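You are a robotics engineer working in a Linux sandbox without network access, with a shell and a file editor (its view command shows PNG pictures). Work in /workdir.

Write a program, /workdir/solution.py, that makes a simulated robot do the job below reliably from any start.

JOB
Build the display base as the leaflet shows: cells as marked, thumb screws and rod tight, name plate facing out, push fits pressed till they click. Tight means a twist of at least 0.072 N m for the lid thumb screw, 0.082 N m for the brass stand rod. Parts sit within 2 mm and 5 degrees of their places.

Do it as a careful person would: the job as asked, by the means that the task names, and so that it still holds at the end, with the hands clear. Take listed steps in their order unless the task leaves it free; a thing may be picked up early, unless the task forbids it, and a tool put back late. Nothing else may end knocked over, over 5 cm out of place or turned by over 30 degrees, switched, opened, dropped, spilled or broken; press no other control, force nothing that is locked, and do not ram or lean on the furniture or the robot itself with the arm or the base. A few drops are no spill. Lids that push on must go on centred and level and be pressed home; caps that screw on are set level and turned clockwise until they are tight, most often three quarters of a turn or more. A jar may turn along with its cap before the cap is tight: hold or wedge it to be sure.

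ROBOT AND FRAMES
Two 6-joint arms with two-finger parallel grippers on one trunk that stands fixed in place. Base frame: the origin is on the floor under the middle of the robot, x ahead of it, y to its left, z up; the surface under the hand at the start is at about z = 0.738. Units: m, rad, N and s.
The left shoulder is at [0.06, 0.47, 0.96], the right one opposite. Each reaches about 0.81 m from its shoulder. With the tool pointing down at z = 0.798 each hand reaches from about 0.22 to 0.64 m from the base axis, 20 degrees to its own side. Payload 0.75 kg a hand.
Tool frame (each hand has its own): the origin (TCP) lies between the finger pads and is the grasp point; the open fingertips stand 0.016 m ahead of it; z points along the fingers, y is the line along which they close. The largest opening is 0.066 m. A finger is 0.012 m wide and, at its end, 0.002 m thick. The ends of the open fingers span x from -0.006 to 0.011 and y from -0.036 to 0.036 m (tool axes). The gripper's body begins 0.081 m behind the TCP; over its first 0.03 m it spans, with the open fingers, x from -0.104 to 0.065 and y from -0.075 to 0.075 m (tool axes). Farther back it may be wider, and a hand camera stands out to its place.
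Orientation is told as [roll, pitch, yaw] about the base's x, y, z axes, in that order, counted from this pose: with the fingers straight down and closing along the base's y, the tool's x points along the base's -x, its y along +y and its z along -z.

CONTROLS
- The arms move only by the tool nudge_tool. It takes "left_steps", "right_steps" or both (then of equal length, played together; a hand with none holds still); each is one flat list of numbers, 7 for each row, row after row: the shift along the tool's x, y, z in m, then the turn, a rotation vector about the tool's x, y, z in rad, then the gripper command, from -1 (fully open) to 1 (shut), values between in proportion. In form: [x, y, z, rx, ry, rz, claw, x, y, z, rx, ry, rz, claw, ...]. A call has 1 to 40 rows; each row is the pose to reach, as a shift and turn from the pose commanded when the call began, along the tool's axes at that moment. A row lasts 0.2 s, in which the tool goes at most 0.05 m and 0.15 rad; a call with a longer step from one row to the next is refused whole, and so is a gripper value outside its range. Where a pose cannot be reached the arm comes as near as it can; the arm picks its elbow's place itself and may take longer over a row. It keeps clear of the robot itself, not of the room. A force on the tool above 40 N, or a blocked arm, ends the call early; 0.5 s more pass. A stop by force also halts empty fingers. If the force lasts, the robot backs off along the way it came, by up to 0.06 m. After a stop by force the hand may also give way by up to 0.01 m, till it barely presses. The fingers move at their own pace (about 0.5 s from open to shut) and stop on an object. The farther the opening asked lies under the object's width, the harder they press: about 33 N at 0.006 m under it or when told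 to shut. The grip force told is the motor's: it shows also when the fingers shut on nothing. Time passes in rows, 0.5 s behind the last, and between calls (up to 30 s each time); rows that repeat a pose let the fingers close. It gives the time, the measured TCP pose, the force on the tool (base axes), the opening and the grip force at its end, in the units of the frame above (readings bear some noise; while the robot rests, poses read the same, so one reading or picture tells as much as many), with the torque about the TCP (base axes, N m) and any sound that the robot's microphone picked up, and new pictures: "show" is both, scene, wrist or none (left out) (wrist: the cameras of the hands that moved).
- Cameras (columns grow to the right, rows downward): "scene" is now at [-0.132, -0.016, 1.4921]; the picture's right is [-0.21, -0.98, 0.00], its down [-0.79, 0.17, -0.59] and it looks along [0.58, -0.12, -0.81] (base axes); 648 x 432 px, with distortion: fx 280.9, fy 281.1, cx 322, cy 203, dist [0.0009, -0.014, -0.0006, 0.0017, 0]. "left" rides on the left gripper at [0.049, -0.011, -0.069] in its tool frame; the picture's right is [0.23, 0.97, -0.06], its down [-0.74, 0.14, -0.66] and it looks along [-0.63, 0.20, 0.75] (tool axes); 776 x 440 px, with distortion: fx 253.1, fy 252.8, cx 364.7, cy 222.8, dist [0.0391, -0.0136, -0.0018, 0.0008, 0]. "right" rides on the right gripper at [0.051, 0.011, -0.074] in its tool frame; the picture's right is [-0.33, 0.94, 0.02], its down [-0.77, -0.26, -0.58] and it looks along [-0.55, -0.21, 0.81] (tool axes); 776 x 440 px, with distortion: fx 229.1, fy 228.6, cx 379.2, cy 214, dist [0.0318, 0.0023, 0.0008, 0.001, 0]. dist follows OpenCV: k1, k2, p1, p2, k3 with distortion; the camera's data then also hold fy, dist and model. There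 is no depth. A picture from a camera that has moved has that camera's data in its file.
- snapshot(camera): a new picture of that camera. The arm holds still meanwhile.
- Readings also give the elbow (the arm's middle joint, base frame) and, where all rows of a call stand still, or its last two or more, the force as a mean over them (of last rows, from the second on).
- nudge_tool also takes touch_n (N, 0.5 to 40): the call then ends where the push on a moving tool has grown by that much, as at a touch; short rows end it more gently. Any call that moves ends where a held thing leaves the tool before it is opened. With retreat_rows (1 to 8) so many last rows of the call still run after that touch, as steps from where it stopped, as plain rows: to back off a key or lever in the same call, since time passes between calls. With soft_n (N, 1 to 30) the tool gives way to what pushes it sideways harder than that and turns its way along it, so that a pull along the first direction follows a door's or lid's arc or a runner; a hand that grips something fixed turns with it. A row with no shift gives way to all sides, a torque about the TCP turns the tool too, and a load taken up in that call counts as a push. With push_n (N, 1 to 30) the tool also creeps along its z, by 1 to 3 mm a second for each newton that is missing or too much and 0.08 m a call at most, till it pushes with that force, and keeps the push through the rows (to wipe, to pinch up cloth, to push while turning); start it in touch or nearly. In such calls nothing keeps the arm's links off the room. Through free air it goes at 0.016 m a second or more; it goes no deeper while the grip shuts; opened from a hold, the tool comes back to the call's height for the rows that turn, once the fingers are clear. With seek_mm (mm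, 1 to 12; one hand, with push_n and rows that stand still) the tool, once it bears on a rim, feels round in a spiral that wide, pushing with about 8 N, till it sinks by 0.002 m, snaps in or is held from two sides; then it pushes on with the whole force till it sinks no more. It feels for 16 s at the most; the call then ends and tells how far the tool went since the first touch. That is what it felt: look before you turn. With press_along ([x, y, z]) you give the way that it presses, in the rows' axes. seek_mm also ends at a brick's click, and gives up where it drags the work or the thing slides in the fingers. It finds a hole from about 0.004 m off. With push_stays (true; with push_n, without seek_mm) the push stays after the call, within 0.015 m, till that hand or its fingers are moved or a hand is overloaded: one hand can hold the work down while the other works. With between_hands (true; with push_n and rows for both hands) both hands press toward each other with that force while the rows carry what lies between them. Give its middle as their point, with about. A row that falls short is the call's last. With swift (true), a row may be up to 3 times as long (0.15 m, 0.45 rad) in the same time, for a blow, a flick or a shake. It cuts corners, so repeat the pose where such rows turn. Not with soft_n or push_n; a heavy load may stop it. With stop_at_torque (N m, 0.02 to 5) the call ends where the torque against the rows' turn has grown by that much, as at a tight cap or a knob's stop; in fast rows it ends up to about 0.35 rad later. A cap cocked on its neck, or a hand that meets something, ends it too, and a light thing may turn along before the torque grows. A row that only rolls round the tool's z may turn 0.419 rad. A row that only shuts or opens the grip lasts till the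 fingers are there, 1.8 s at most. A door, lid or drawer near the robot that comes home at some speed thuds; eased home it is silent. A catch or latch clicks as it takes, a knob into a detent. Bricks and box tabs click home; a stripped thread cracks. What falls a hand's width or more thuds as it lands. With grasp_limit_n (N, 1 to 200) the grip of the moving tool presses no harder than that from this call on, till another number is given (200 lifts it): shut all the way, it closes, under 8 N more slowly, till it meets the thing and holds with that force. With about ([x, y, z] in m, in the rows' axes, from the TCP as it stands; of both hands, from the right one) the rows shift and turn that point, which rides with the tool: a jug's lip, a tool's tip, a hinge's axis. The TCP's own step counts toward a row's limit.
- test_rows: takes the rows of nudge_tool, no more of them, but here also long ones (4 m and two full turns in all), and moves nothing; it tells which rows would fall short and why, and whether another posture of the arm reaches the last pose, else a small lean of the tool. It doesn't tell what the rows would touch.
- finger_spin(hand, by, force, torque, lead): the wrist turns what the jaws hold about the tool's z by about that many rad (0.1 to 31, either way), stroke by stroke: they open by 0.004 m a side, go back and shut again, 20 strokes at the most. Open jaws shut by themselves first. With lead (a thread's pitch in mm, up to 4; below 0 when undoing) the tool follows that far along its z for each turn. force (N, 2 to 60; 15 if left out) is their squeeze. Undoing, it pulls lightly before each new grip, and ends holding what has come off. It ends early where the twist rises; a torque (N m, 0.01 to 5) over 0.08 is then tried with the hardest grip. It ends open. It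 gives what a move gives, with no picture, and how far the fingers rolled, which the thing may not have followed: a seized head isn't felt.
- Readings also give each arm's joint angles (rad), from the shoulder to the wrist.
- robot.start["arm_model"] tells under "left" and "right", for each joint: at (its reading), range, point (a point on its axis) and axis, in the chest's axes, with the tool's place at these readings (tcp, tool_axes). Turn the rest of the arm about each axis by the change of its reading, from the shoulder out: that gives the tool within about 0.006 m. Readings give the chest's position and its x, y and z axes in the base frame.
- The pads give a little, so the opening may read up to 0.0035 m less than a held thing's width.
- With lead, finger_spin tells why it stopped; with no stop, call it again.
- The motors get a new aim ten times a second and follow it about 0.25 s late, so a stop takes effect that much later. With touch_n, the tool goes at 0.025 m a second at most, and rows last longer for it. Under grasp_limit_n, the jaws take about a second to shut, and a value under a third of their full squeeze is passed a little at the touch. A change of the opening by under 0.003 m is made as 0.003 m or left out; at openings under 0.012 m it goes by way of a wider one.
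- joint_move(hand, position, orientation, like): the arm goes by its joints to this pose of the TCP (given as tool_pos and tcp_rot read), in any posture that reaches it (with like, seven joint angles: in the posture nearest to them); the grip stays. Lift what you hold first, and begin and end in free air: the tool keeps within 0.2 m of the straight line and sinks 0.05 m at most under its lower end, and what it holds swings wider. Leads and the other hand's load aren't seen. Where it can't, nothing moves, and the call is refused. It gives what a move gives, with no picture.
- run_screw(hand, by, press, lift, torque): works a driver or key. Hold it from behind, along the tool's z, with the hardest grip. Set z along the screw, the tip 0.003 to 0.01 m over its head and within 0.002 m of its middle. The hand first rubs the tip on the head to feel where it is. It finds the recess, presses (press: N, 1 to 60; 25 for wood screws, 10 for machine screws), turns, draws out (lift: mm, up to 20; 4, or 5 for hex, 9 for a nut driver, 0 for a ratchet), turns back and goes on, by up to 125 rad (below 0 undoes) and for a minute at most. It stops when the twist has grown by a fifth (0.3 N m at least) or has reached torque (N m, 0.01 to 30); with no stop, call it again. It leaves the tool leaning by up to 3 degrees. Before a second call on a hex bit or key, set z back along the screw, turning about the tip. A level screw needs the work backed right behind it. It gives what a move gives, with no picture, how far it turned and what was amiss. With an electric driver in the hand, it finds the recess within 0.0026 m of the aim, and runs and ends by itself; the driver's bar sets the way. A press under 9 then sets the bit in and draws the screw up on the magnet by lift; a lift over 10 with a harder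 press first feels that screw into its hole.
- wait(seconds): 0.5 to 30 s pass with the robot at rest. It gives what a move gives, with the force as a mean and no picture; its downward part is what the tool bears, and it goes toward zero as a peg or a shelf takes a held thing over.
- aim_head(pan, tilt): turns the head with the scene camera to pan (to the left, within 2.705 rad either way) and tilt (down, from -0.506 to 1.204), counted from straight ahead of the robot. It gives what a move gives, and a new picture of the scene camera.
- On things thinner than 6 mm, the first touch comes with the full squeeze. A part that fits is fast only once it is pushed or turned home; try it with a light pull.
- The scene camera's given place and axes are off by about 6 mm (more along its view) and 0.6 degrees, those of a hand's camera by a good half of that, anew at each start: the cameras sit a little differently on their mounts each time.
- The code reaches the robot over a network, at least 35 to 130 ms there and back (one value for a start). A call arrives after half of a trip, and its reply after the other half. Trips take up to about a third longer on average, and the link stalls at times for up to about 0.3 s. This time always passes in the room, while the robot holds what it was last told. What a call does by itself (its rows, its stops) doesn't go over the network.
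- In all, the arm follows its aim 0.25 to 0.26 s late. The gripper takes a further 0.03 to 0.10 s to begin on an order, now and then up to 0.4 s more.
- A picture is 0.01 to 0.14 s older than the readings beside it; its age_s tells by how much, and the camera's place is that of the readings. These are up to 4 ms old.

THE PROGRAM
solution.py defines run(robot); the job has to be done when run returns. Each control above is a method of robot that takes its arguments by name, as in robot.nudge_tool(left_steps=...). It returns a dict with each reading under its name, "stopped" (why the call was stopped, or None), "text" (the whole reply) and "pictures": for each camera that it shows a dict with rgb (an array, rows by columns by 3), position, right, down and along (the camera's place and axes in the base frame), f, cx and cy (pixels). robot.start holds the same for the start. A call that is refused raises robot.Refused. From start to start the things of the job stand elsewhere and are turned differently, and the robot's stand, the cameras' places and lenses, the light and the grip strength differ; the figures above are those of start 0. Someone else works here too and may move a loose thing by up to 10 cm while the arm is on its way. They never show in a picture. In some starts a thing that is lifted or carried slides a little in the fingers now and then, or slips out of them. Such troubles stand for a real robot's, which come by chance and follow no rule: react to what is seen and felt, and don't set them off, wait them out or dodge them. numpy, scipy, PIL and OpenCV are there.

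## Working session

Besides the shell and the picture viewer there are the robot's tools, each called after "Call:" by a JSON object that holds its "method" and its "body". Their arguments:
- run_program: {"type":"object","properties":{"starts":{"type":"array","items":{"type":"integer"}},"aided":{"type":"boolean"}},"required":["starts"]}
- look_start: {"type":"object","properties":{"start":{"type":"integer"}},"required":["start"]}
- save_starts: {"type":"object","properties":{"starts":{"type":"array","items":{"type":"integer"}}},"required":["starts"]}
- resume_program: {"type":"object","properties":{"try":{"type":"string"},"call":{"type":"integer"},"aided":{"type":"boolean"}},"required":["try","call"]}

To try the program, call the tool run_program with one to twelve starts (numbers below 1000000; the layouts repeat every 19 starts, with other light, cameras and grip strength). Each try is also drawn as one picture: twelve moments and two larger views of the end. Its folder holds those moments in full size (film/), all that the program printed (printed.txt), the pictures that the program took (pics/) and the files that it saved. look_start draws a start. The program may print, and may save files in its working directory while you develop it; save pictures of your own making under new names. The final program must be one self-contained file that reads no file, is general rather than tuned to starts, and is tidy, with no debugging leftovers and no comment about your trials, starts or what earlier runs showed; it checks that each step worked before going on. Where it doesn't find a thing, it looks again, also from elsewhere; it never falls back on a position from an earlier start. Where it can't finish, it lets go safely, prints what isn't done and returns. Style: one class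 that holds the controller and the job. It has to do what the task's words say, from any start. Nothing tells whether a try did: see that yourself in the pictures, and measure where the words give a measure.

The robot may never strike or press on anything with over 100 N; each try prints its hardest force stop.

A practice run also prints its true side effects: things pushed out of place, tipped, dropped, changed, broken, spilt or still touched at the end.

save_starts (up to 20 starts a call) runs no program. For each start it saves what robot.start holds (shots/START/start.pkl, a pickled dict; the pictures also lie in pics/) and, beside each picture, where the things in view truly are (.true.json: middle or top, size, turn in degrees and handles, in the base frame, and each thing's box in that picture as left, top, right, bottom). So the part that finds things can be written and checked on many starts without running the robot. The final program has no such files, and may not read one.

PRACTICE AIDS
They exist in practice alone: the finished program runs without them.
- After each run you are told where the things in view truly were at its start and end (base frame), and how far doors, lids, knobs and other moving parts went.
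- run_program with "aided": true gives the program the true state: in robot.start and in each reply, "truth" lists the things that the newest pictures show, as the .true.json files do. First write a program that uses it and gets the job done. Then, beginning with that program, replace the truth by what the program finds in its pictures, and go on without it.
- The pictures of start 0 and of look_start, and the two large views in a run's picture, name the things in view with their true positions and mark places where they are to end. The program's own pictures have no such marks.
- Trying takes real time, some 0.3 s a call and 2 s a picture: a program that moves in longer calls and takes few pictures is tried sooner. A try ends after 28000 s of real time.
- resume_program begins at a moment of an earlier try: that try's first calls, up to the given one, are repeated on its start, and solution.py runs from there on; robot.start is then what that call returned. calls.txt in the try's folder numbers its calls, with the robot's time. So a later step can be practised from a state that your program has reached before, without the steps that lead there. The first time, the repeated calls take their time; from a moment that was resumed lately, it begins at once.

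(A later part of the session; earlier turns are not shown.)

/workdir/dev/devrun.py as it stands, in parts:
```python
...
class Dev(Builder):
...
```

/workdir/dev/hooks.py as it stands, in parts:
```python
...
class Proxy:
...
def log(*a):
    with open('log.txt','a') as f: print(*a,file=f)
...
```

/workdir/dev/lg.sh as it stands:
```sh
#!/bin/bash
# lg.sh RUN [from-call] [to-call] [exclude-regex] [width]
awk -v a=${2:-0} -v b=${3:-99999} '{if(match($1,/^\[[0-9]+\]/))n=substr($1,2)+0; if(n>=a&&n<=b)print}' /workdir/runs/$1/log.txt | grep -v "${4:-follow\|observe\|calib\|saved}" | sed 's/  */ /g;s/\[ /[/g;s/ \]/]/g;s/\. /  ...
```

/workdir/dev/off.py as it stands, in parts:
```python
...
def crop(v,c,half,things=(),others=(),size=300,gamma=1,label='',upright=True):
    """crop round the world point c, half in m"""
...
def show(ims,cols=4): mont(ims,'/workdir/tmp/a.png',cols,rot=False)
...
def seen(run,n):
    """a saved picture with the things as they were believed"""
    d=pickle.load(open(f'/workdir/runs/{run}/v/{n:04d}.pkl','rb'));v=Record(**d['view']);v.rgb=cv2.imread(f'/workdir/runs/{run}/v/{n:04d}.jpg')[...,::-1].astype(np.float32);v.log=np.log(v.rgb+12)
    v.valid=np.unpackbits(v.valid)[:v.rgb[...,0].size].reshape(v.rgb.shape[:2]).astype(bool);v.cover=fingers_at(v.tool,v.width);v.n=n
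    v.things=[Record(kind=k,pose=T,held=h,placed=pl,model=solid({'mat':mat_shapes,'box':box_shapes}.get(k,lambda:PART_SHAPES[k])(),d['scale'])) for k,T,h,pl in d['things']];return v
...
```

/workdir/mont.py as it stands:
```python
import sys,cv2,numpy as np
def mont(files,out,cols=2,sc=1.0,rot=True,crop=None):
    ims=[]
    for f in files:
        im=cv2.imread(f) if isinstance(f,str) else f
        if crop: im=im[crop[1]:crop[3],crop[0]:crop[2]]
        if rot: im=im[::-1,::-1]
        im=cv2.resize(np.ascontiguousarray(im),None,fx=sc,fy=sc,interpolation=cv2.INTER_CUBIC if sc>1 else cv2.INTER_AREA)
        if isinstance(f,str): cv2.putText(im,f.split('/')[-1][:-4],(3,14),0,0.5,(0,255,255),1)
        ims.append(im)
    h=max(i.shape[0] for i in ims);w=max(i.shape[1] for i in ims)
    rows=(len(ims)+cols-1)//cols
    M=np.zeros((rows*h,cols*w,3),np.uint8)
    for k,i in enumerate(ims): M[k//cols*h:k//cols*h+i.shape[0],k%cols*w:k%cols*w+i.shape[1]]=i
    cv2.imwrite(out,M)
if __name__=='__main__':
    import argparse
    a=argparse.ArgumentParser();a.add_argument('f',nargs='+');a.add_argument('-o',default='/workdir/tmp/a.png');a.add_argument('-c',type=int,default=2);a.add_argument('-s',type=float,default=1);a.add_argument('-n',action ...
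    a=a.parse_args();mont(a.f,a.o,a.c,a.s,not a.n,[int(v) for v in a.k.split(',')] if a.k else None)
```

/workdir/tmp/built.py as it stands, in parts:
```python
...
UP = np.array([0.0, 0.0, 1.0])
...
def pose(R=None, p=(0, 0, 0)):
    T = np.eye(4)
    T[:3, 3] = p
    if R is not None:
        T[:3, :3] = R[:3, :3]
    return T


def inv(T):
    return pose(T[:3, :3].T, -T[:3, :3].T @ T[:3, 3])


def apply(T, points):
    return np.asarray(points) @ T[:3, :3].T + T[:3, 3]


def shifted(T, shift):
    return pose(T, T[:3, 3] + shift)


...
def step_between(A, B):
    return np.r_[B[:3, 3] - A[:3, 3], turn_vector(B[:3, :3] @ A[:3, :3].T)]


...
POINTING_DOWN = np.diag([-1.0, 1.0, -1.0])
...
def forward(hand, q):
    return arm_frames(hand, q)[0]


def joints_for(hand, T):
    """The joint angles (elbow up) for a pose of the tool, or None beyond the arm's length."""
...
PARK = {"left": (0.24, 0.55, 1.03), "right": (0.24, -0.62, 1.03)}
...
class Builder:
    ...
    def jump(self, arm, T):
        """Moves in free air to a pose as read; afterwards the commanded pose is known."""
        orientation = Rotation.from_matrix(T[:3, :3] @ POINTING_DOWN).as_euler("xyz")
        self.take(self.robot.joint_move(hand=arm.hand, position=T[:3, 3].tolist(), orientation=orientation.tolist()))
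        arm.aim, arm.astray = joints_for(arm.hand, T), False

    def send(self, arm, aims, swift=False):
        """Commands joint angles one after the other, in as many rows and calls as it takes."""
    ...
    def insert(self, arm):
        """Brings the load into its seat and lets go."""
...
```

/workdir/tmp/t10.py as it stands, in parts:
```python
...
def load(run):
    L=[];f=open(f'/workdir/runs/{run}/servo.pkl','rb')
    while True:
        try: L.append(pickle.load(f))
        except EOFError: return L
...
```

```bash
cd /workdir && bash dev/lg.sh 025_start0 318 378 'follow\|observe mat\|saved' 130;  bash dev/lg.sh 025_start0 430 441 'saved' 150; ls runs/025_start0/crops | head -30 | tr '\n' ' '
```

```text
[318] PICK screw left cost 1.99 True [0 0 19.5] 3.5 tilt [52, -38] at [-104.1 -108.4 7.8]
[321] observe box 0.90 573 [-1 0.3 -0.1] [0.4 0.1 0.2]
[321] fit screw 0.67 69 [1.4 3.5 0.2 -3.2 -0.5 11.1] crop 9
[325] fit screw 0.82 155 [0.5 -0.5 -0.5 -8.8 -1.7 -0.6] crop 10
[326] grip 0.0 -> 14.3 33.1
[328] held screw 0.89 65 [-0.1 0.1 1.5 -0.1 -2.6 0] crop 11
[330] observe box 0.88 623 [0.9 -0.8 -0.3] [0.9 0 0.4]
[330] held screw 0.78 67 [-0.1 -0.1 0 0 0 0] crop 12
[332] observe box 0.84 725 [0.1 0.4 0] [-0.2 0.2 0]
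[332] held screw 0.79 67 [0 0.1 0 -0.6 -0.1 0.3] crop 13
[335] >> feel_for_hole 3 [3.4 -2.6 12.9 -6.6 -10.1 -0.4] w 14.3 F [6.1 -10.5 4.1] 
[336] >> feel_for_hole 3 [0.7 -2.1 12.9 -0.1 0.2 -0.2] w 14.3 F [1.1 -1.7 2.2] 
[337] >> press 1 [-0.3 -2.3 12.5 -0.2 0.3 -0.1] w 14.3 F [0.5 -0.6 0.3] 
[338] observe box 0.82 732 [0.1 -0.2 -0.1] [0 0.1 0]
[338] held screw 0.89 66 [-0.4 0.1 0.1 -0.3 -1.9 0.1] crop 14
[340] observe box 0.86 734 [-0.2 0 0] [0.2 0 0]
[340] held screw 0.80 65 [0 0 0.1 -0.1 0.4 0.1] crop 15
[343] >> feel_for_hole 3 [1.5 -3.5 13.3 -6.8 -10 -0.1] w 14.3 F [5.7 -10.1 3.3] 
[344] >> feel_for_hole 3 [0.3 -3.2 12.8 0.1 -0.1 -0.1] w 14.3 F [-1.5 2.4 4.9] 
[345] >> press 1 [0.1 -3.2 12.8 0.1 -0.1 -0.1] w 14.3 F [-1.1 1.1 1.3] 
[346] observe box 0.83 728 [0.2 0.1 0] [-0.2 0 0]
[346] held screw 0.91 65 [-0.1 0 0 0 -0.1 0] crop 16
[348] observe box 0.86 744 [0 0.1 0] [0.2 0 0]
[348] held screw 0.92 63 [-0.6 0.1 0.6 -0.5 -1.4 0.2] crop 17
[353] >> feel_for_hole 3 [4 -0.3 12.7 -6.5 -10.2 -0.5] w 14.3 F [5.4 -8.8 2.7] 
[354] >> feel_for_hole 3 [1.2 0.3 12.3 0 0 -0.1] w 14.3 F [2.7 -3.5 3.4] 
[355] >> press 1 [1.3 0.3 12.2 0 0 -0.1] w 14.3 F [2 -2.1 1.6] 
[356] observe box 0.86 727 [0.1 -0.1 0] [0.1 0 0]
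[356] held screw 0.92 63 [0.2 0 0 0 1.2 0] crop 18
[358] observe box 0.87 720 [-0.2 -0.3 0] [0.2 0.1 0]
[358] held screw 0.88 64 [0.2 0.1 0 -0.2 1.5 0.1] crop 19
[363] >> feel_for_hole 3 [3.7 -7.8 15.6 6.8 9.5 -0.4] w 14.3 F [-5.8 9.1 0.7] 
[364] >> feel_for_hole 3 [4.2 -9.1 12.2 0.1 -0.3 -0.8] w 14.3 F [3.4 -5.8 5.7] 
[365] >> press 1 [4 -9.1 12.2 0.2 -0.3 -0.8] w 14.3 F [0.6 0.1 0.9] 
[366] observe box 0.84 766 [0 0.3 0] [-0.2 -0.1 0]
[366] held screw 0.92 60 [-0.2 -0.1 0 0.8 -0.4 -0.3] crop 20
[368] observe box 0.85 772 [0.1 -0.1 0] [-0.2 0.1 0]
[368] held screw 0.89 64 [0 0.1 0 -0.2 0.1 0.1] crop 21
[373] >> feel_for_hole 3 [1.6 1.5 12.2 -7.2 -9.7 -0.1] w 14.3 F [3.4 -6.4 5] 
[374] >> feel_for_hole 3 [1.1 2 12.1 0.1 -0.1 0.1] w 14.3 F [-2.7 3.2 2.5] 
[375] >> press 1 [0.3 1.4 11.7 0 0.1 0.1] w 14.3 F [1.7 -2.2 0] 
[376] observe box 0.85 712 [0.1 0.1 -0.1] [0.2 0 0.1]
[376] held screw 0.97 62 [0.3 0.1 -0.3 -0.2 1.7 0.1] crop 22
[377] SETBACK the screw does not find its seat insert<place<build
[430] observe mat 0.93 327 [0.9 -0.7 -0.2] [-0.2 0 -0.1]
[430] observe box 0.87 361 [-0.4 0.5 0.1] [0.2 0 0]
[430] SEARCH 3 [('screw', -106, -123, 8)]
[430] ===== 5 screw t 462 sim 963
[430] PICK screw left cost 2.05 True [0 0 19.5] 3.5 tilt [53, -38] at [-106.4 -111.7 7.6]
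[432] follow l 40 to [-113.9 -134 122.7] miss [-7.6 9.6 65.4 -0.6 1.5 1.3] F [-0.2 0.1 1.7]
[433] observe mat 0.89 370 [0 0.2 0.1] [1.1 -0.1 0.4]
[433] observe box 0.87 664 [0.3 -0.6 -0.2] [-0.2 0 0]
[433] fit screw 0.94 49 [0.4 -0.2 0 -0.2 0 0.1] crop 30
[434] follow l 10 to [-112.8 -135.4 95.7] miss [-7.1 8.3 65.4 -0.3 1.3 1.3] F [0 -1.9 1.6]
[435] follow l 8 to [-111.3 -137 95.4] miss [-5.6 6.7 65.1 -0.5 1.4 1.1] F [-0.8 1 2.1]
[436] follow l 8 to [-108.3 -137.2 99.9] miss [-2.6 6.6 69.6 -0.4 0.7 0.8] F [0.3 -0.9 2.3]
[437] follow l 9 to [-107.7 -138.6 81.1] miss [-2 5.2 68.7 -0.3 0.8 0.9] F [0.5 -1.4 1.7]
[438] follow l 8 to [-107.6 -139 79.5] miss [-1.9 4.7 67.1 -0.2 0.9 0.8] F [-0.2 2.2 1.7]
[439] fit screw 0.91 111 [0.1 0.4 -0.1 0 0 -0.1] crop 31
[440] grip 0.0 -> 0.0 25.7
[440] SETBACK the fingers missed the screw pick<fetch<place<build
[441] >> press 0 [-116.8 -116.1 126] w 0.0 F [0.7 -0.9 -4.5]
000_screw.jpg 001_screw.jpg 002_screw.jpg 003_screw.jpg 004_screw.jpg 005_screw.jpg 006_screw.jpg 007_screw.jpg 008_screw.jpg 009_screw.jpg 010_screw.jpg 011_screw.jpg 012_screw.jpg 013_screw.jpg 014_screw.jpg 015_screw.jpg 016_screw.jpg 017_screw.jpg 018_screw.jpg 019_screw.jpg 020_screw.jpg 021_screw.jpg 022_screw.jpg 023_screw.jpg 024_screw.jpg 025_screw.jpg 026_screw.jpg 027_screw.jpg 028_screw.jpg 029_screw.jpg 
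```

```bash
cd /workdir && export OMP_NUM_THREADS=1 OPENBLAS_NUM_THREADS=1 && cat > dev/sv.py <<'E'
"""sv.py RUN half-mm calls... : crops round the fingertips, bare and with the believed edges"""
import sys;sys.path.insert(0,'/workdir/dev')
from off import *
half=float(sys.argv[2])*MM;A=[];B=[]
for n in sys.argv[3:]:
    run=sys.argv[1]
    if ':' in n: r,n=n.split(':');run=run+'_start'+r
    n=max(k for k in (int(os.path.basename(f)[:4]) for f in glob.glob(f'/workdir/runs/{run}/v/*.pkl')) if k<=int(n))
    v=seen(run,n);c=apply(v.tool,TIP);size=min(330,1500//min(len(sys.argv)-3,6))
    for t in v.things:
        if t.held and t.kind=='rod': c=t.pose[:3,3]
    A.append(crop(v,c,half,size=size,gamma=.75,label=run[9:]+':'+str(n)));B.append(crop(v,c,half,[(t.model,t.pose) for t in v.things],size=size,gamma=.75))
show(A if os.environ.get('BARE') else A+B,min(len(A),6))
E
python dev/sv.py 025_start0 30 326 329 336 345 439
```

```text
(no output)
```

View /workdir/tmp/a.png

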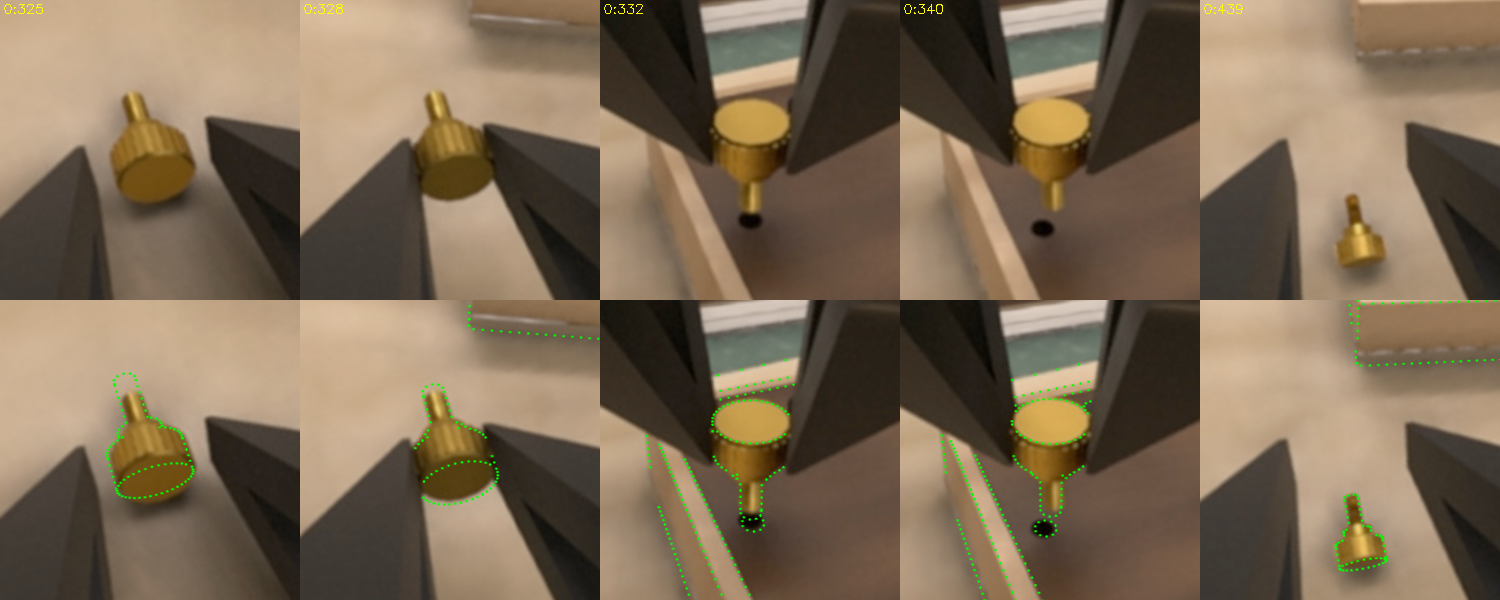

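```bash
cd /workdir && bash dev/lg.sh 025_start0 407 432 'saved\|observe\|fit' 150; bash dev/lg.sh 025_start0 318 325 'saved\|observe\|fit' 150; sed -n '318,321p;409,414p' runs/025_start0/calls.txt; python - <<'E'
import pickle
s=pickle.load(open('/workdir/shots/0/start.pkl','rb'))
print([(j['range']) for j in s['arm_model']['left']['joints']] if 'joints' in s['arm_model']['left'] else s['arm_model']['left'])
E
```

```text
[407] follow r 7 to [-105.9 -127.5 19.1] miss [-1.7 -0.4 1.1 0.1 0.2 0] F [-1.6 -3.4 2.3]
[408] >> press 0 [-105.8 -124.9 2.6] w 14.3 F [-0.2 -1.8 -1]
[409] grip 23.4 -> 23.2 0.1
[410] follow r 6 to [-105.5 -128.3 53.2] miss [-0.2 -0.2 -0.6 -0.1 0.1 0.1] F [0.9 1 -3.4]
[410] PICK screw left cost 2.13 True [0 0 19.5] 3.5 tilt [52, -38] at [-105.2 -110.5 7.1]
[411] follow r 28 to [511.6 -283.8 282] miss [0.5 0.1 -1 -0.3 0.1 0.2] F [2.7 -1.6 0.9]
[412] follow l 31 to [-106.6 -140.6 57.8] miss [-1.3 1.8 0.9 -0.2 0 0.1] F [-0.9 6.4 2.1]
[414] follow l 6 to [-104.5 -140.9 57.5] miss [1.3 2.3 27.6 -0.1 -0.3 0.4] F [-0.7 3.5 2.4]
[415] follow l 6 to [-104.5 -140.9 57.5] miss [1.3 2.3 27.6 -0.1 -0.3 0.4] F [-0.9 2.9 2.3]
[416] follow l 6 to [-107.9 -141.3 63.3] miss [-2.1 1.9 33.4 -0.2 1.3 0.3] F [2.5 -7.6 -4.9]
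[417] follow l 8 to [-107.3 -141.2 79.2] miss [-1.5 2 67.3 -0.3 0.8 0.7] F [-1 0.7 2.2]
[418] follow l 8 to [-107.2 -141.1 79.2] miss [-1.4 2.1 67.3 -0.3 0.8 0.7] F [-0.7 0.9 0.9]
[420] grip 0.0 -> 0.0 25.8
[420] SETBACK the fingers missed the screw pick<fetch<place<build
[421] >> press 0 [-116 -117.5 126.8] w 0.0 F [-0.1 -0.5 -3.6]
[422] grip 6.0 -> 5.9 0.0
[423] follow l 7 to [-114.7 -122.9 240.3] miss [0.7 9.7 66.5 -0.3 1.4 0.7] F [-0.4 -0.4 -3.2]
[424] follow l 11 to [-122.4 -133.1 197.5] miss [-7.3 8.4 62.5 -0.2 1.9 1.2] F [1.4 -3.4 2.1]
[426] follow l 16 to [-144.7 -144.1 201.4] miss [-4.7 5.5 66.6 -0.3 1.6 0.8] F [3.2 -6.6 0.1]
[429] follow l 46 to [-151.3 -119.6 204.5] miss [-9.3 5.2 67.1 -0.4 1.9 1] F [-4.3 4 0.3]
[430] SEARCH 3 [('screw', -106, -123, 8)]
[430] ===== 5 screw t 462 sim 963
[430] PICK screw left cost 2.05 True [0 0 19.5] 3.5 tilt [53, -38] at [-106.4 -111.7 7.6]
[432] follow l 40 to [-113.9 -134 122.7] miss [-7.6 9.6 65.4 -0.6 1.5 1.3] F [-0.2 0.1 1.7]
[318] follow r 6 to [-104.8 -121.4 55.3] miss [-0.6 0.2 1.1 0 0.1 -0.2] F [0.4 1.4 -3.7]
[318] PICK screw left cost 1.99 True [0 0 19.5] 3.5 tilt [52, -38] at [-104.1 -108.4 7.8]
[319] follow r 28 to [511.4 -284 281.7] miss [0.3 -0.1 -1.3 0 0 0.3] F [3.5 -3.2 1.7]
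[320] follow l 31 to [-103.6 -139.7 57.8] miss [0.5 0.6 0.1 -0.1 0.1 -0.3] F [-0.9 5.6 2.4]
[322] follow l 8 to [-98.5 -137.5 32.1] miss [-0.7 -0.1 0.2 -0.1 0.2 -0.1] F [-1.5 8.1 2.8]
[323] follow l 5 to [-96.6 -138.5 14.4] miss [1.2 -1 0.5 -0.1 -0.2 0] F [-1.9 7.3 2.7]
[324] follow l 1 to [-97.1 -137.4 16.3] miss [0.7 0.2 0.6 0.1 -0.2 -0.1] F [1.8 -5.3 -1.5]
318 731.9 s nudge_tool
319 741.7 s nudge_tool
320 748.8 s nudge_tool
321 748.9 s snapshot
409 912.8 s nudge_tool
410 914.8 s nudge_tool
411 925.2 s nudge_tool
412 932.2 s nudge_tool
413 932.3 s snapshot
414 933.8 s nudge_tool
{'at': [1.05558, 0.26808, 0.00017, 1.23499, 0.00192, 1.65614, 1.05121], 'range': [[-3.05433, 3.05433], [-1.81514, 1.22173], [0.0, 0.0], [0.03491, 3.10669], [-3.05433, 3.05433], [-1.8326, 2.19911], [-3.05433, 3.05433]], 'point': [[0.06, 0.47, -0.048], [0.06, 0.47, 0.0], [0.06, 0.47, 0.0], [0.1274, 0.3509, 0.2735], [0.2258, 0.1772, 0.287], [0.2749, 0.0904, 0.2938], [0.2738, 0.0919, 0.189]], 'axis': [[0.0, 0.0, -1.0], [0.8702, 0.4927, 0.0], [0.0, 0.0, 0.0], [0.8702, 0.4927, 0.0], [-0.4915, 0.8682, -0.0676], [0.8703, 0.4925, -0.0018], [0.0103, -0.0145, 0.9998]], 'slides': [False, False, False, False, False, False, False], 'tcp': [0.2729, 0.0933, 0.0941], 'tool_axes': [[-0.9999, 0.0037, 0.0096], [0.0038, 0.9999, 0.0145], [-0.0095, 0.0145, -0.9998]]}
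```

```bash
cd /workdir && cat > solution.py <<'E'
import sys; sys.path.insert(0,'/workdir/dev')
from devrun import *
def run(robot):
    b=Dev(Proxy(robot))
    for a in b.arms.values(): b.jump(a,pose(POINTING_DOWN,PARK[a.hand]))
    d=pickle.load(open('/workdir/runs/025_start0/v/0413.pkl','rb'));q=d['view']['q'];a=b.arms['left'];T=forward('left',q)
    log(q.round(3).tolist(),T[:3,3]*1e3,(T[:3,3]-.2*T[:3,2])*1e3)
    def test(a,Ts):
        back=inv(forward(a.hand,a.aim));return b.robot.test_rows(**{a.hand+'_steps':np.ravel([np.r_[step_between(np.eye(4),back@T),-1] for T in Ts]).tolist()})
    r=test(a,[shifted(T,h*UP) for h in (.1,.05,0,-.01,-.03,-.05)]);log(r)
    r=test(a,[shifted(T,.1*UP)]+[shifted(T,(-x,0,.1)) for x in (.02,.04,.06,.1)]);log(r)
    b.jump(a,shifted(T,(.03,0,.1)));b.send(a,[joints_for('left',shifted(T,(-x,0,.1))) for x in (0,.02,.04,.06)]);log(b.robot.reply['text'],b.robot.reply.keys())
E
```

```text
(no output)
```

Call:
{"method": "run_program", "body": {"starts": [0], "aided": true}}

```text
start 0: the program ran to its end; ended at 9 s after 6 calls; force stops 0; side effects: none; picture: runs/026_start0/film.png
truly, at the start (base frame, m): base lid middle [0.566, -0.283, 0.755], turned 95.0 degrees; name plate middle [0.368, -0.329, 0.758], turned 82.0 degrees; battery cell middle [0.412, 0.286, 0.753], turned 133.0 degrees; battery cell middle [0.491, 0.169, 0.753], turned -112.0 degrees; battery cell middle [0.453, 0.076, 0.754], turned -96.0 degrees; dimmer board middle [0.397, 0.209, 0.77], turned 6.0 degrees; flasher module middle [0.321, 0.22, 0.752], turned -106.0 degrees; lid thumb screw middle [0.426, -0.347, 0.754], turned 75.0 degrees; lid thumb screw middle [0.388, -0.277, 0.754], turned 176.0 degrees; dimmer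 cap middle [0.36, -0.229, 0.754], turned 39.0 degrees; uplight lamp middle [0.389, -0.205, 0.757], turned 86.0 degrees; uplight lamp middle [0.344, 0.143, 0.757], turned -126.0 degrees; brass stand rod middle [0.516, 0.249, 0.814], turned 124.0 degrees; hull mount middle [0.584, 0.249, 0.76], turned -144.0 degrees; display base box middle [0.488, -0.09, 0.763], turned -86.0 degrees; display base board middle [0.469, -0.091, 0.755], turned -86.0 degrees
truly, at the end (base frame, m): base lid middle [0.566, -0.283, 0.755], turned 95.0 degrees; name plate middle [0.368, -0.329, 0.758], turned 82.0 degrees; battery cell middle [0.412, 0.286, 0.753], turned 133.0 degrees; battery cell middle [0.491, 0.169, 0.753], turned -112.0 degrees; battery cell middle [0.453, 0.076, 0.754], turned -96.0 degrees; dimmer board middle [0.397, 0.209, 0.77], turned 6.0 degrees; flasher module middle [0.321, 0.22, 0.752], turned -106.0 degrees; lid thumb screw middle [0.426, -0.347, 0.754], turned 75.0 degrees; lid thumb screw middle [0.388, -0.277, 0.754], turned 176.0 degrees; dimmer cap middle [0.36, -0.229, 0.754], turned 39.0 degrees; uplight lamp middle [0.389, -0.205, 0.757], turned 86.0 degrees; uplight lamp middle [0.344, 0.143, 0.757], turned -126.0 degrees; brass stand rod middle [0.516, 0.249, 0.814], turned 124.0 degrees; hull mount middle [0.584, 0.249, 0.76], turned -144.0 degrees; display base board middle [0.469, -0.091, 0.755], turned -86.0 degrees; display base box middle [0.488, -0.09, 0.763], turned -86.0 degrees
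```

```bash
cd /workdir && cat runs/026_start0/log.txt | cut -c1-900
```

```text
[-1.343, 0.837, 1.424, 1.208, 1.049, 1.099] [338.  -11.2 814.7] [171.6 -11.2 925.6]
{'stopped': None, 'text': 'left hand would fall short: row 1, 2, 3, 4, 5, 6 (row 1: joint 6 at its end (1 is at the shoulder); short by 0.235 m and 1.257 rad; another posture of the arm reaches the last pose)', 'left hand would fall short': 'row 1, 2, 3, 4, 5, 6 (row 1: joint 6 at its end (1 is at the shoulder); short by 0.235 m and 1.257 rad; another posture of the arm reaches the last pose)', 'truth': [{'name': 'base lid', 'centre': [0.566, -0.283, 0.755], 'size': [0.175, 0.106, 0.018], 'yaw': 95.0, 'tilt': 0, 'foot_top_z': [0.747, 0.764]}, {'name': 'name plate', 'centre': [0.368, -0.329, 0.758], 'size': [0.061, 0.003, 0.023], 'yaw': 82.0, 'tilt': 0, 'foot_top_z': [0.747, 0.77]}, {'name': 'battery cell', 'centre': [0.412, 0.286, 0.753], 'size': [0.049, 0.014, 0.014], 'yaw': 133.0, 'tilt': 11, 'foot_top_z': [0.745, 0.761]}, {'name': 'battery cell', 'centre': [0.491, 0.169, 0.753], 'size
{'stopped': None, 'text': 'left hand would fall short: row 1, 2, 3, 4, 5 (row 1: joint 6 at its end (1 is at the shoulder); short by 0.235 m and 1.257 rad; another posture of the arm reaches the last pose)', 'left hand would fall short': 'row 1, 2, 3, 4, 5 (row 1: joint 6 at its end (1 is at the shoulder); short by 0.235 m and 1.257 rad; another posture of the arm reaches the last pose)', 'truth': [{'name': 'base lid', 'centre': [0.566, -0.283, 0.755], 'size': [0.175, 0.106, 0.018], 'yaw': 95.0, 'tilt': 0, 'foot_top_z': [0.747, 0.764]}, {'name': 'name plate', 'centre': [0.368, -0.329, 0.758], 'size': [0.061, 0.003, 0.023], 'yaw': 82.0, 'tilt': 0, 'foot_top_z': [0.747, 0.77]}, {'name': 'battery cell', 'centre': [0.412, 0.286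, 0.753], 'size': [0.049, 0.014, 0.014], 'yaw': 133.0, 'tilt': 11, 'foot_top_z': [0.745, 0.761]}, {'name': 'battery cell', 'centre': [0.491, 0.169, 0.753], 'size': [0.
clock: 9.2
left_tool_pos: [0.2767, -0.0105, 0.8962]
left_tcp_rot: [-0.135, 0.969, 2.997]
left_wrist_force: [1.0, -8.6, -3.7]
left_moment: [-0.08, 0.0, -0.12]
left_width: 0.0659
left_grip_force: 0.2
left_joint angles: [1.464, 0.651, 0.0, 1.461, -1.079, 1.211, -1.241]
left_elbow: [0.0839, 0.242, 1.1629]
right_tool_pos: [0.2403, -0.6192, 1.0262]
right_tcp_rot: [0.012, 0.014, 0.0]
right_wrist_force: [3.5, -2.5, 2.0]
right_moment: [0.1, 0.06, -0.01]
right_width: 0.0659
right_grip_force: 0.1
right_joint angles: [-0.691, -0.394, 0.0, 2.079, 0.0, 1.477, -0.691]
right_elbow: [0.014, -0.4321, 1.2599]
left joints allow a turn about the tool's z of: [1.745, -4.189]
chest position: [0.0002, 0.0001, 0.9601]
chest axes: [[1.0, 0.0, 0.0], [0.0, 1.0, 0.0], [0.0, 0.0, 1.0]]
head pan, tilt: [-0.209, 0.942] dict_keys(['stopped', 'text', 'clock', 'left_tool_pos', 'left_tcp_rot', 'left_wrist_force', 'left_moment', 'left_width', 'left_grip_force', 'left_joint angles', 'left_elbow', 'right_tool_pos', 'right_tcp_rot', 'right_wrist_force', 'right_moment', 'right_width', 'right_grip_force', 'right_joint angles', 'right_elbow', "left joints allow a turn about the tool's z of", 'chest position', 'chest axes', 'head pan, tilt', 'truth', 'pictures'])
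```

```bash
cd /workdir; ls; wc -l src/*.py dev/*.py; cat src/a_geom.py src/b_solid.py
```

```text
__pycache__
dev
mont.py
pics
runs
shots
solution.py
src
start0
tmp
   154 src/a_geom.py
   168 src/b_solid.py
   180 src/c_models.py
   175 src/d_vision.py
   206 src/e_find.py
   237 src/m_motion.py
   181 src/n_look.py
   121 src/o_plan.py
    98 src/p_handle.py
   131 src/q_seat.py
    64 src/r_screw.py
   110 src/s_job.py
    61 dev/core.py
    91 dev/data0.py
    85 dev/devrun.py
    22 dev/dv.py
     7 dev/ed.py
    40 dev/explore.py
    34 dev/hooks.py
    36 dev/kin.py
    33 dev/mock.py
    43 dev/off.py
   108 dev/proto.py
    13 dev/sv.py
  2398 total
"""Builds the display base with two soft arms, guided by their hand cameras.

Every thing has a small solid model. Fitting its edges to a picture tells where the
hand truly is, where a loose part lies and how a held part sits in the fingers.
"""
import itertools
import math
import re
from types import SimpleNamespace as Record

import cv2
import numpy as np
from scipy import ndimage
from scipy.spatial import ConvexHull
from scipy.spatial.transform import Rotation

MM = 0.001
DEG = math.pi / 180
UP = np.array([0.0, 0.0, 1.0])


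# ---------------------------------------------------------------- poses

def rx(a):
    c, s = math.cos(a), math.sin(a)
    return np.array([[1, 0, 0], [0, c, -s], [0, s, c]])


def ry(a):
    c, s = math.cos(a), math.sin(a)
    return np.array([[c, 0, s], [0, 1, 0], [-s, 0, c]])


def rz(a):
    c, s = math.cos(a), math.sin(a)
    return np.array([[c, -s, 0], [s, c, 0], [0, 0, 1]])


def turn(vector):
    return cv2.Rodrigues(np.array(vector, float))[0]


def turn_vector(R):
    return Rotation.from_matrix(R[:3, :3]).as_rotvec()


def norm(v):
    return np.linalg.norm(v, axis=-1)


def unit(v):
    return v / (norm(v)[..., None] + 1e-12)


def turn_onto(a, b):
    """The shortest turn that takes the unit vector a onto b."""
    axis = np.cross(a, b)
    return turn(unit(axis) * math.atan2(norm(axis), a @ b))


def wrap(angle):
    return (angle + math.pi) % (2 * math.pi) - math.pi


def pose(R=None, p=(0, 0, 0)):
    T = np.eye(4)
    T[:3, 3] = p
    if R is not None:
        T[:3, :3] = R[:3, :3]
    return T


def inv(T):
    return pose(T[:3, :3].T, -T[:3, :3].T @ T[:3, 3])


def apply(T, points):
    return np.asarray(points) @ T[:3, :3].T + T[:3, 3]


def shifted(T, shift):
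    return pose(T, T[:3, 3] + shift)


def stepped(T, step):
    """T shifted, and turned about its own origin, both in the outer frame's axes."""
    return pose(turn(step[3:6]) @ T[:3, :3], T[:3, 3] + step[:3])


def step_between(A, B):
    return np.r_[B[:3, 3] - A[:3, 3], turn_vector(B[:3, :3] @ A[:3, :3].T)]


# ---------------------------------------------------------------- arms

HANDS = ("left", "right")
POINTING_DOWN = np.diag([-1.0, 1.0, -1.0])
SHOULDER = {"left": np.array([0.06, 0.47, 0.96]), "right": np.array([0.06, -0.47, 0.96])}
UPPER_ARM = np.array([0.05955, 0.0, 0.3])
FOREARM = 0.3
WRIST_TO_TCP = 0.1998
JOINT_LOW = np.array([-3.0, -1.7, 0.42, -2.6, 0.2, -3.03])
JOINT_HIGH = np.array([3.0, 1.2, 2.9, 2.6, 2.15, 3.03])


def arm_frames(hand, q):
    """The tool's pose and the arm's Jacobian at the joint angles q."""
    waist = rz(q[0])
    upper = waist @ ry(q[1])
    fore = upper @ ry(q[2])
    rolled = fore @ rz(q[3])
    R = rolled @ ry(q[4]) @ rz(q[5])
    elbow = SHOULDER[hand] + upper @ UPPER_ARM
    wrist = elbow + FOREARM * fore[:, 2]
    tcp = wrist + WRIST_TO_TCP * R[:, 2]
    axes = np.array([UP, waist[:, 1], waist[:, 1], fore[:, 2], rolled[:, 1], R[:, 2]])
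    points = np.array([SHOULDER[hand], SHOULDER[hand], elbow, wrist, wrist, wrist])
    return pose(R, tcp), np.c_[np.cross(axes, tcp - points), axes].T


def forward(hand, q):
    return arm_frames(hand, q)[0]


def joints_for(hand, T):
    """The joint angles (elbow up) for a pose of the tool, or None beyond the arm's length."""
    x, y, z = T[:3, 3] - WRIST_TO_TCP * T[:3, 2] - SHOULDER[hand]
    upper, kink = math.hypot(*UPPER_ARM), math.atan2(UPPER_ARM[0], UPPER_ARM[2])
    cosine = (x * x + y * y + z * z - upper ** 2 - FOREARM ** 2) / (2 * upper * FOREARM)
    if abs(cosine) >= 1:
        return None
    bend, waist = math.acos(cosine), math.atan2(y, x)
    lean = math.atan2(math.hypot(x, y), z) - math.atan2(FOREARM * math.sin(bend), upper + FOREARM * cosine)
    W = (rz(waist) @ ry(lean + bend)).T @ T[:3, :3]
    return np.array([waist, lean - kink, bend + kink, math.atan2(W[1, 2], W[0, 2]),
                     math.acos(min(1.0, W[2, 2])), math.atan2(W[2, 1], -W[2, 0])])


def weight_torques(q):
    """About what the arm's own weight asks of each joint (N m)."""
    fore = q[1] + q[2]
    along, across = math.cos(q[4]), math.sin(q[4])
    hand = 0.47 * (math.sin(fore) * along + math.cos(fore) * math.cos(q[3]) * across)
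    elbow = 3.73 * math.sin(fore) + hand
    return np.array([0, 6.14 * math.sin(q[1]) + 1.05 * math.cos(q[1]) + elbow, elbow,
                     -0.47 * math.sin(fore) * math.sin(q[3]) * across,
                     0.47 * (math.sin(fore) * math.cos(q[3]) * along + math.cos(fore) * across), 0])


def read_pose(reply, hand):
    roll, pitch, yaw = reply[hand + "_tcp_rot"]
    return pose(rz(yaw) @ ry(pitch) @ rx(roll) @ POINTING_DOWN, reply[hand + "_tool_pos"])


# ---------------------------------------------------------------- solid models

# Rough colours beside the mat's, and by how much (in log) their brightness and their hue vary.
COLOURS = {
    "unknown": (120, 110, 95, 0.8, 0.3), "steel": (126, 120, 106, 0.5, 0.1), "chrome": (155, 135, 100, 0.2, 0.05),
    "mat": (215, 185, 135, 0.2, 0.035), "pine": (185, 150, 108, 0.33, 0.06), "beech": (180, 128, 82, 0.33, 0.06),
    "walnut": (108, 80, 60, 0.18, 0.05), "table": (94, 108, 88, 0.25, 0.05), "black": (40, 36, 31, 0.33, 0.08),
    "finger": (30, 29, 27, 0.3, 0.08), "holder": (62, 58, 54, 0.3, 0.1), "brass": (155, 108, 35, 0.45, 0.16),
    "copper": (172, 95, 36, 0.33, 0.16), "blue": (54, 68, 112, 0.23, 0.09), "green": (46, 97, 56, 0.16, 0.13),
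    "red": (160, 50, 42, 0.3, 0.16), "white": (237, 233, 202, 0.13, 0.05), "grey": (222, 215, 194, 0.22, 0.055),
}
STUFF = {name: number for number, name in enumerate(COLOURS)}
TINTS = np.log(np.array(list(COLOURS.values()))[:, :3] + 12)
VARIETY = np.array(list(COLOURS.values()))[:, [3, 4, 4]] * (1, 0.85, 1.2)
CUBE_FACES = ((0, 1, 3, 2), (4, 5, 7, 6), (0, 1, 5, 4), (2, 3, 7, 6), (0, 2, 6, 4), (1, 3, 7, 5))
CUBE_EDGES = [(a, a | bit) for a in range(8) for bit in (1, 2, 4) if not a & bit]


def block(stuff, xs, ys, zs, sharp=True):
    """A cuboid between the given bounds (mm). Only sharp shapes lend their edges to a fit."""
    return Record(stuff=stuff, sharp=sharp, drum=None,
                  corners=np.array(list(itertools.product(sorted(xs), sorted(ys), sorted(zs))), float))


def drum(stuff, x, y, radius, zs, sharp=True):
    """An upright cylinder (mm)."""
    shape = block(stuff, span(x, 2 * radius), span(y, 2 * radius), zs, sharp)
    shape.drum = (x, y, radius, *zs)
    return shape


def span(middle, size):
    return middle - size / 2, middle + size / 2


def paint(z, layer=1):
    """The bounds of a mark on a face at the height z."""
    return z, z + 0.02 * layer


def wire_frame(shape):
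    """Points along the edges of a shape (mm), a few mm apart."""
    if shape.drum:
        x, y, radius, low, high = shape.drum
        angle = np.linspace(0, 2 * math.pi, int(2 * radius) + 3, endpoint=False)
        return np.concatenate([np.c_[x + radius * np.cos(angle), y + radius * np.sin(angle), np.full(len(angle), z)]
                               for z in np.linspace(low, high, int((high - low) / 5) + 2)])
    return np.concatenate([np.linspace(a, b, int(norm(a - b) / 3) + 2 if norm(a - b) < 250 else 2)
                           for a, b in shape.corners[np.array(CUBE_EDGES)]])


def solid(shapes, scale):
    """Turns shapes into arrays (m) for casting rays, drawing edges and measuring gaps."""
    shapes = sorted(shapes, key=lambda shape: shape.drum is not None)
    corners = np.array([shape.corners for shape in shapes]) * scale * MM
    middles = corners.mean(1)
    blocks = sum(shape.drum is None for shape in shapes)
    quads = corners[:blocks][:, np.array(CUBE_FACES)]
    normals = unit(np.cross(quads[:, :, 2] - quads[:, :, 0], quads[:, :, 3] - quads[:, :, 1]) * 1e6)
    normals *= np.sign(((quads.mean(2) - middles[:blocks, None]) * normals).sum(-1))[..., None]
    sharp = np.array([shape.sharp for shape in shapes])
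    owners = np.flatnonzero(sharp[:blocks])
    lines = corners[owners][:, np.array(CUBE_EDGES)].reshape(-1, 2, 3)
    owners = np.repeat(owners, len(CUBE_EDGES))
    flat = np.ptp(corners[:, :, 2], axis=1) < 0.2 * MM
    drawn = ~flat[owners] | (lines[:, :, 2].min(1) > middles[owners, 2])
    frame = np.concatenate([wire_frame(shape) for shape, mark in zip(shapes, flat) if not mark]) * scale * MM
    low, high = corners.min((0, 1)), corners.max((0, 1))
    return Record(stuff=np.array([STUFF[shape.stuff] for shape in shapes]), sharp=sharp, flat=flat, blocks=blocks,
                  unit=scale * MM, frame=frame, low=low, high=high, middle=(low + high) / 2,
                  corners=corners, middles=middles, radii=norm(corners - middles[:, None]).max(1),
                  normals=normals, offsets=(quads.mean(2) * normals).sum(-1), lines=lines[drawn], owners=owners[drawn],
                  drums=np.array([shape.drum for shape in shapes[blocks:]]).reshape(-1, 5) * scale * MM)


def distances(model, points):
    """About how far points (in the model's frame) lie outside of it."""
    depth = (points @ model.normals.reshape(-1, 3).T).reshape(len(points), model.blocks, 6) - model.offsets
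    x, y, radius, low, high = model.drums.T
    round_ones = np.maximum(np.hypot(points[:, :1] - x, points[:, 1:2] - y) - radius,
                            np.maximum(low - points[:, 2:], points[:, 2:] - high))
    return np.c_[depth.max(2), round_ones].min(1)


def gap_between(movers, things, limit):
    """The least distance, up to limit, between two lists of (model, pose) pairs."""
    gap = limit
    for (mover, A), (model, B) in itertools.product(movers, things):
        T = inv(B) @ A
        tips = apply(T, mover.frame if len(mover.drums) else mover.corners.reshape(-1, 3))
        if (tips.min(0) > model.high + gap).any() or (tips.max(0) < model.low - gap).any():
            continue
        for body, points in ((model, tips), (mover, apply(inv(T), model.frame))):
            points = points[((points > body.low - gap) & (points < body.high + gap)).all(1)]
            gap = distances(body, points).min(initial=gap)
    return gap


def cast_one(model, origin, rays):
    """Where rays from one point enter the shapes of a model: ray, distance, shape and face of each hit."""
    to_middle = model.middles - origin
    along = rays @ to_middle.T
    ray, shape = np.nonzero(((to_middle ** 2).sum(1) - along ** 2 < model.radii ** 2) & (along > -model.radii))
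    enter, leave, face = np.zeros(len(ray)), np.zeros(len(ray)), np.zeros(len(ray), int)
    boxy = shape < model.blocks
    if boxy.any():
        slope = np.einsum("nfk,nk->nf", model.normals[shape[boxy]], rays[ray[boxy]]) + 1e-15
        reach = (model.offsets - model.normals @ origin)[shape[boxy]] / slope
        entering = np.where(slope < 0, reach, -np.inf)
        enter[boxy], face[boxy] = entering.max(1), entering.argmax(1)
        leave[boxy] = np.where(slope > 0, reach, np.inf).min(1)
    if not boxy.all():
        drums, d = model.drums[shape[~boxy] - model.blocks], rays[ray[~boxy]] + 1e-15
        off = origin[:2] - drums[:, :2]
        a, b = (d[:, :2] ** 2).sum(1), (d[:, :2] * off).sum(1)
        square = b * b - a * ((off ** 2).sum(1) - drums[:, 2] ** 2)
        root = np.sign(square) * np.sqrt(abs(square))
        ends = (drums[:, 3:] - origin[2]) / d[:, 2:]
        enter[~boxy] = np.maximum((-b - root) / a, ends.min(1))
        leave[~boxy] = np.minimum((-b + root) / a, ends.max(1))
        face[~boxy] = np.where((-b - root) / a > ends.min(1), 6, 4 + ends.argmin(1))
    hit = (enter < leave) & (enter > 0)
    return ray[hit], enter[hit], shape[hit], face[hit]


def cast(things, origin, rays):
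    """The nearest hit of each ray among (model, pose) pairs: distance, stuff, face, thing and shape."""
    depth = np.full(len(rays), 9.0)
    (stuff, face), (thing, piece) = np.zeros((2, len(rays)), int), np.full((2, len(rays)), -1)
    for number, (model, T) in enumerate(things):
        ray, far, shape, side = cast_one(model, apply(inv(T), origin), rays @ T[:3, :3])
        order = np.argsort(-far)
        order = order[far[order] < depth[ray[order]]]
        ray, shape = ray[order], shape[order]
        depth[ray], stuff[ray], face[ray], thing[ray], piece[ray] = far[order], model.stuff[shape], side[order], number, shape
    return depth, stuff, face, thing, piece


def outline(model, eye, pitch):
    """Points on a model's edges as seen from eye, about pitch (rad) apart, with their tangents and shapes."""
    lines, owners = [model.lines], [model.owners]
    points, tangents, shapes = [], [], []
    for shape, (x, y, radius, low, high) in enumerate(model.drums, model.blocks):
        if not model.sharp[shape]:
            continue
        count = int(np.clip(2 * math.pi * radius / (pitch * norm(model.middles[shape] - eye)), 6, 80))
        angle = np.arange(count) * 2 * math.pi / count
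        out = np.c_[np.cos(angle), np.sin(angle), np.zeros(count)]
        for z in (high,) if model.flat[shape] else (low, high):
            points.append(radius * out + (x, y, z))
            tangents.append(out[:, [1, 0, 2]] * (-1, 1, 0))
            shapes.append(np.full(count, shape))
        away = math.hypot(eye[0] - x, eye[1] - y)
        if away > radius and not model.flat[shape]:
            for side in (-1, 1):
                a = math.atan2(eye[1] - y, eye[0] - x) + side * math.acos(radius / away)
                lines.append([[(x + radius * math.cos(a), y + radius * math.sin(a), z) for z in (low, high)]])
                owners.append([shape])
    lines, owners = np.concatenate(lines), np.concatenate(owners)
    ways = lines[:, 1] - lines[:, 0]
    seen = norm(unit(lines[:, 1] - eye) - unit(lines[:, 0] - eye))
    counts = np.minimum(np.round(seen / pitch), 60).astype(int)
    line = np.repeat(np.arange(len(lines)), counts)
    part = (np.arange(len(line)) - (np.cumsum(counts) - counts)[line] + 0.5) / counts[line]
    points.append(lines[line, 0] + part[:, None] * ways[line])
    return np.concatenate(points), np.concatenate(tangents + [unit(ways)[line]]), np.concatenate(shapes + [owners[line]])
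```

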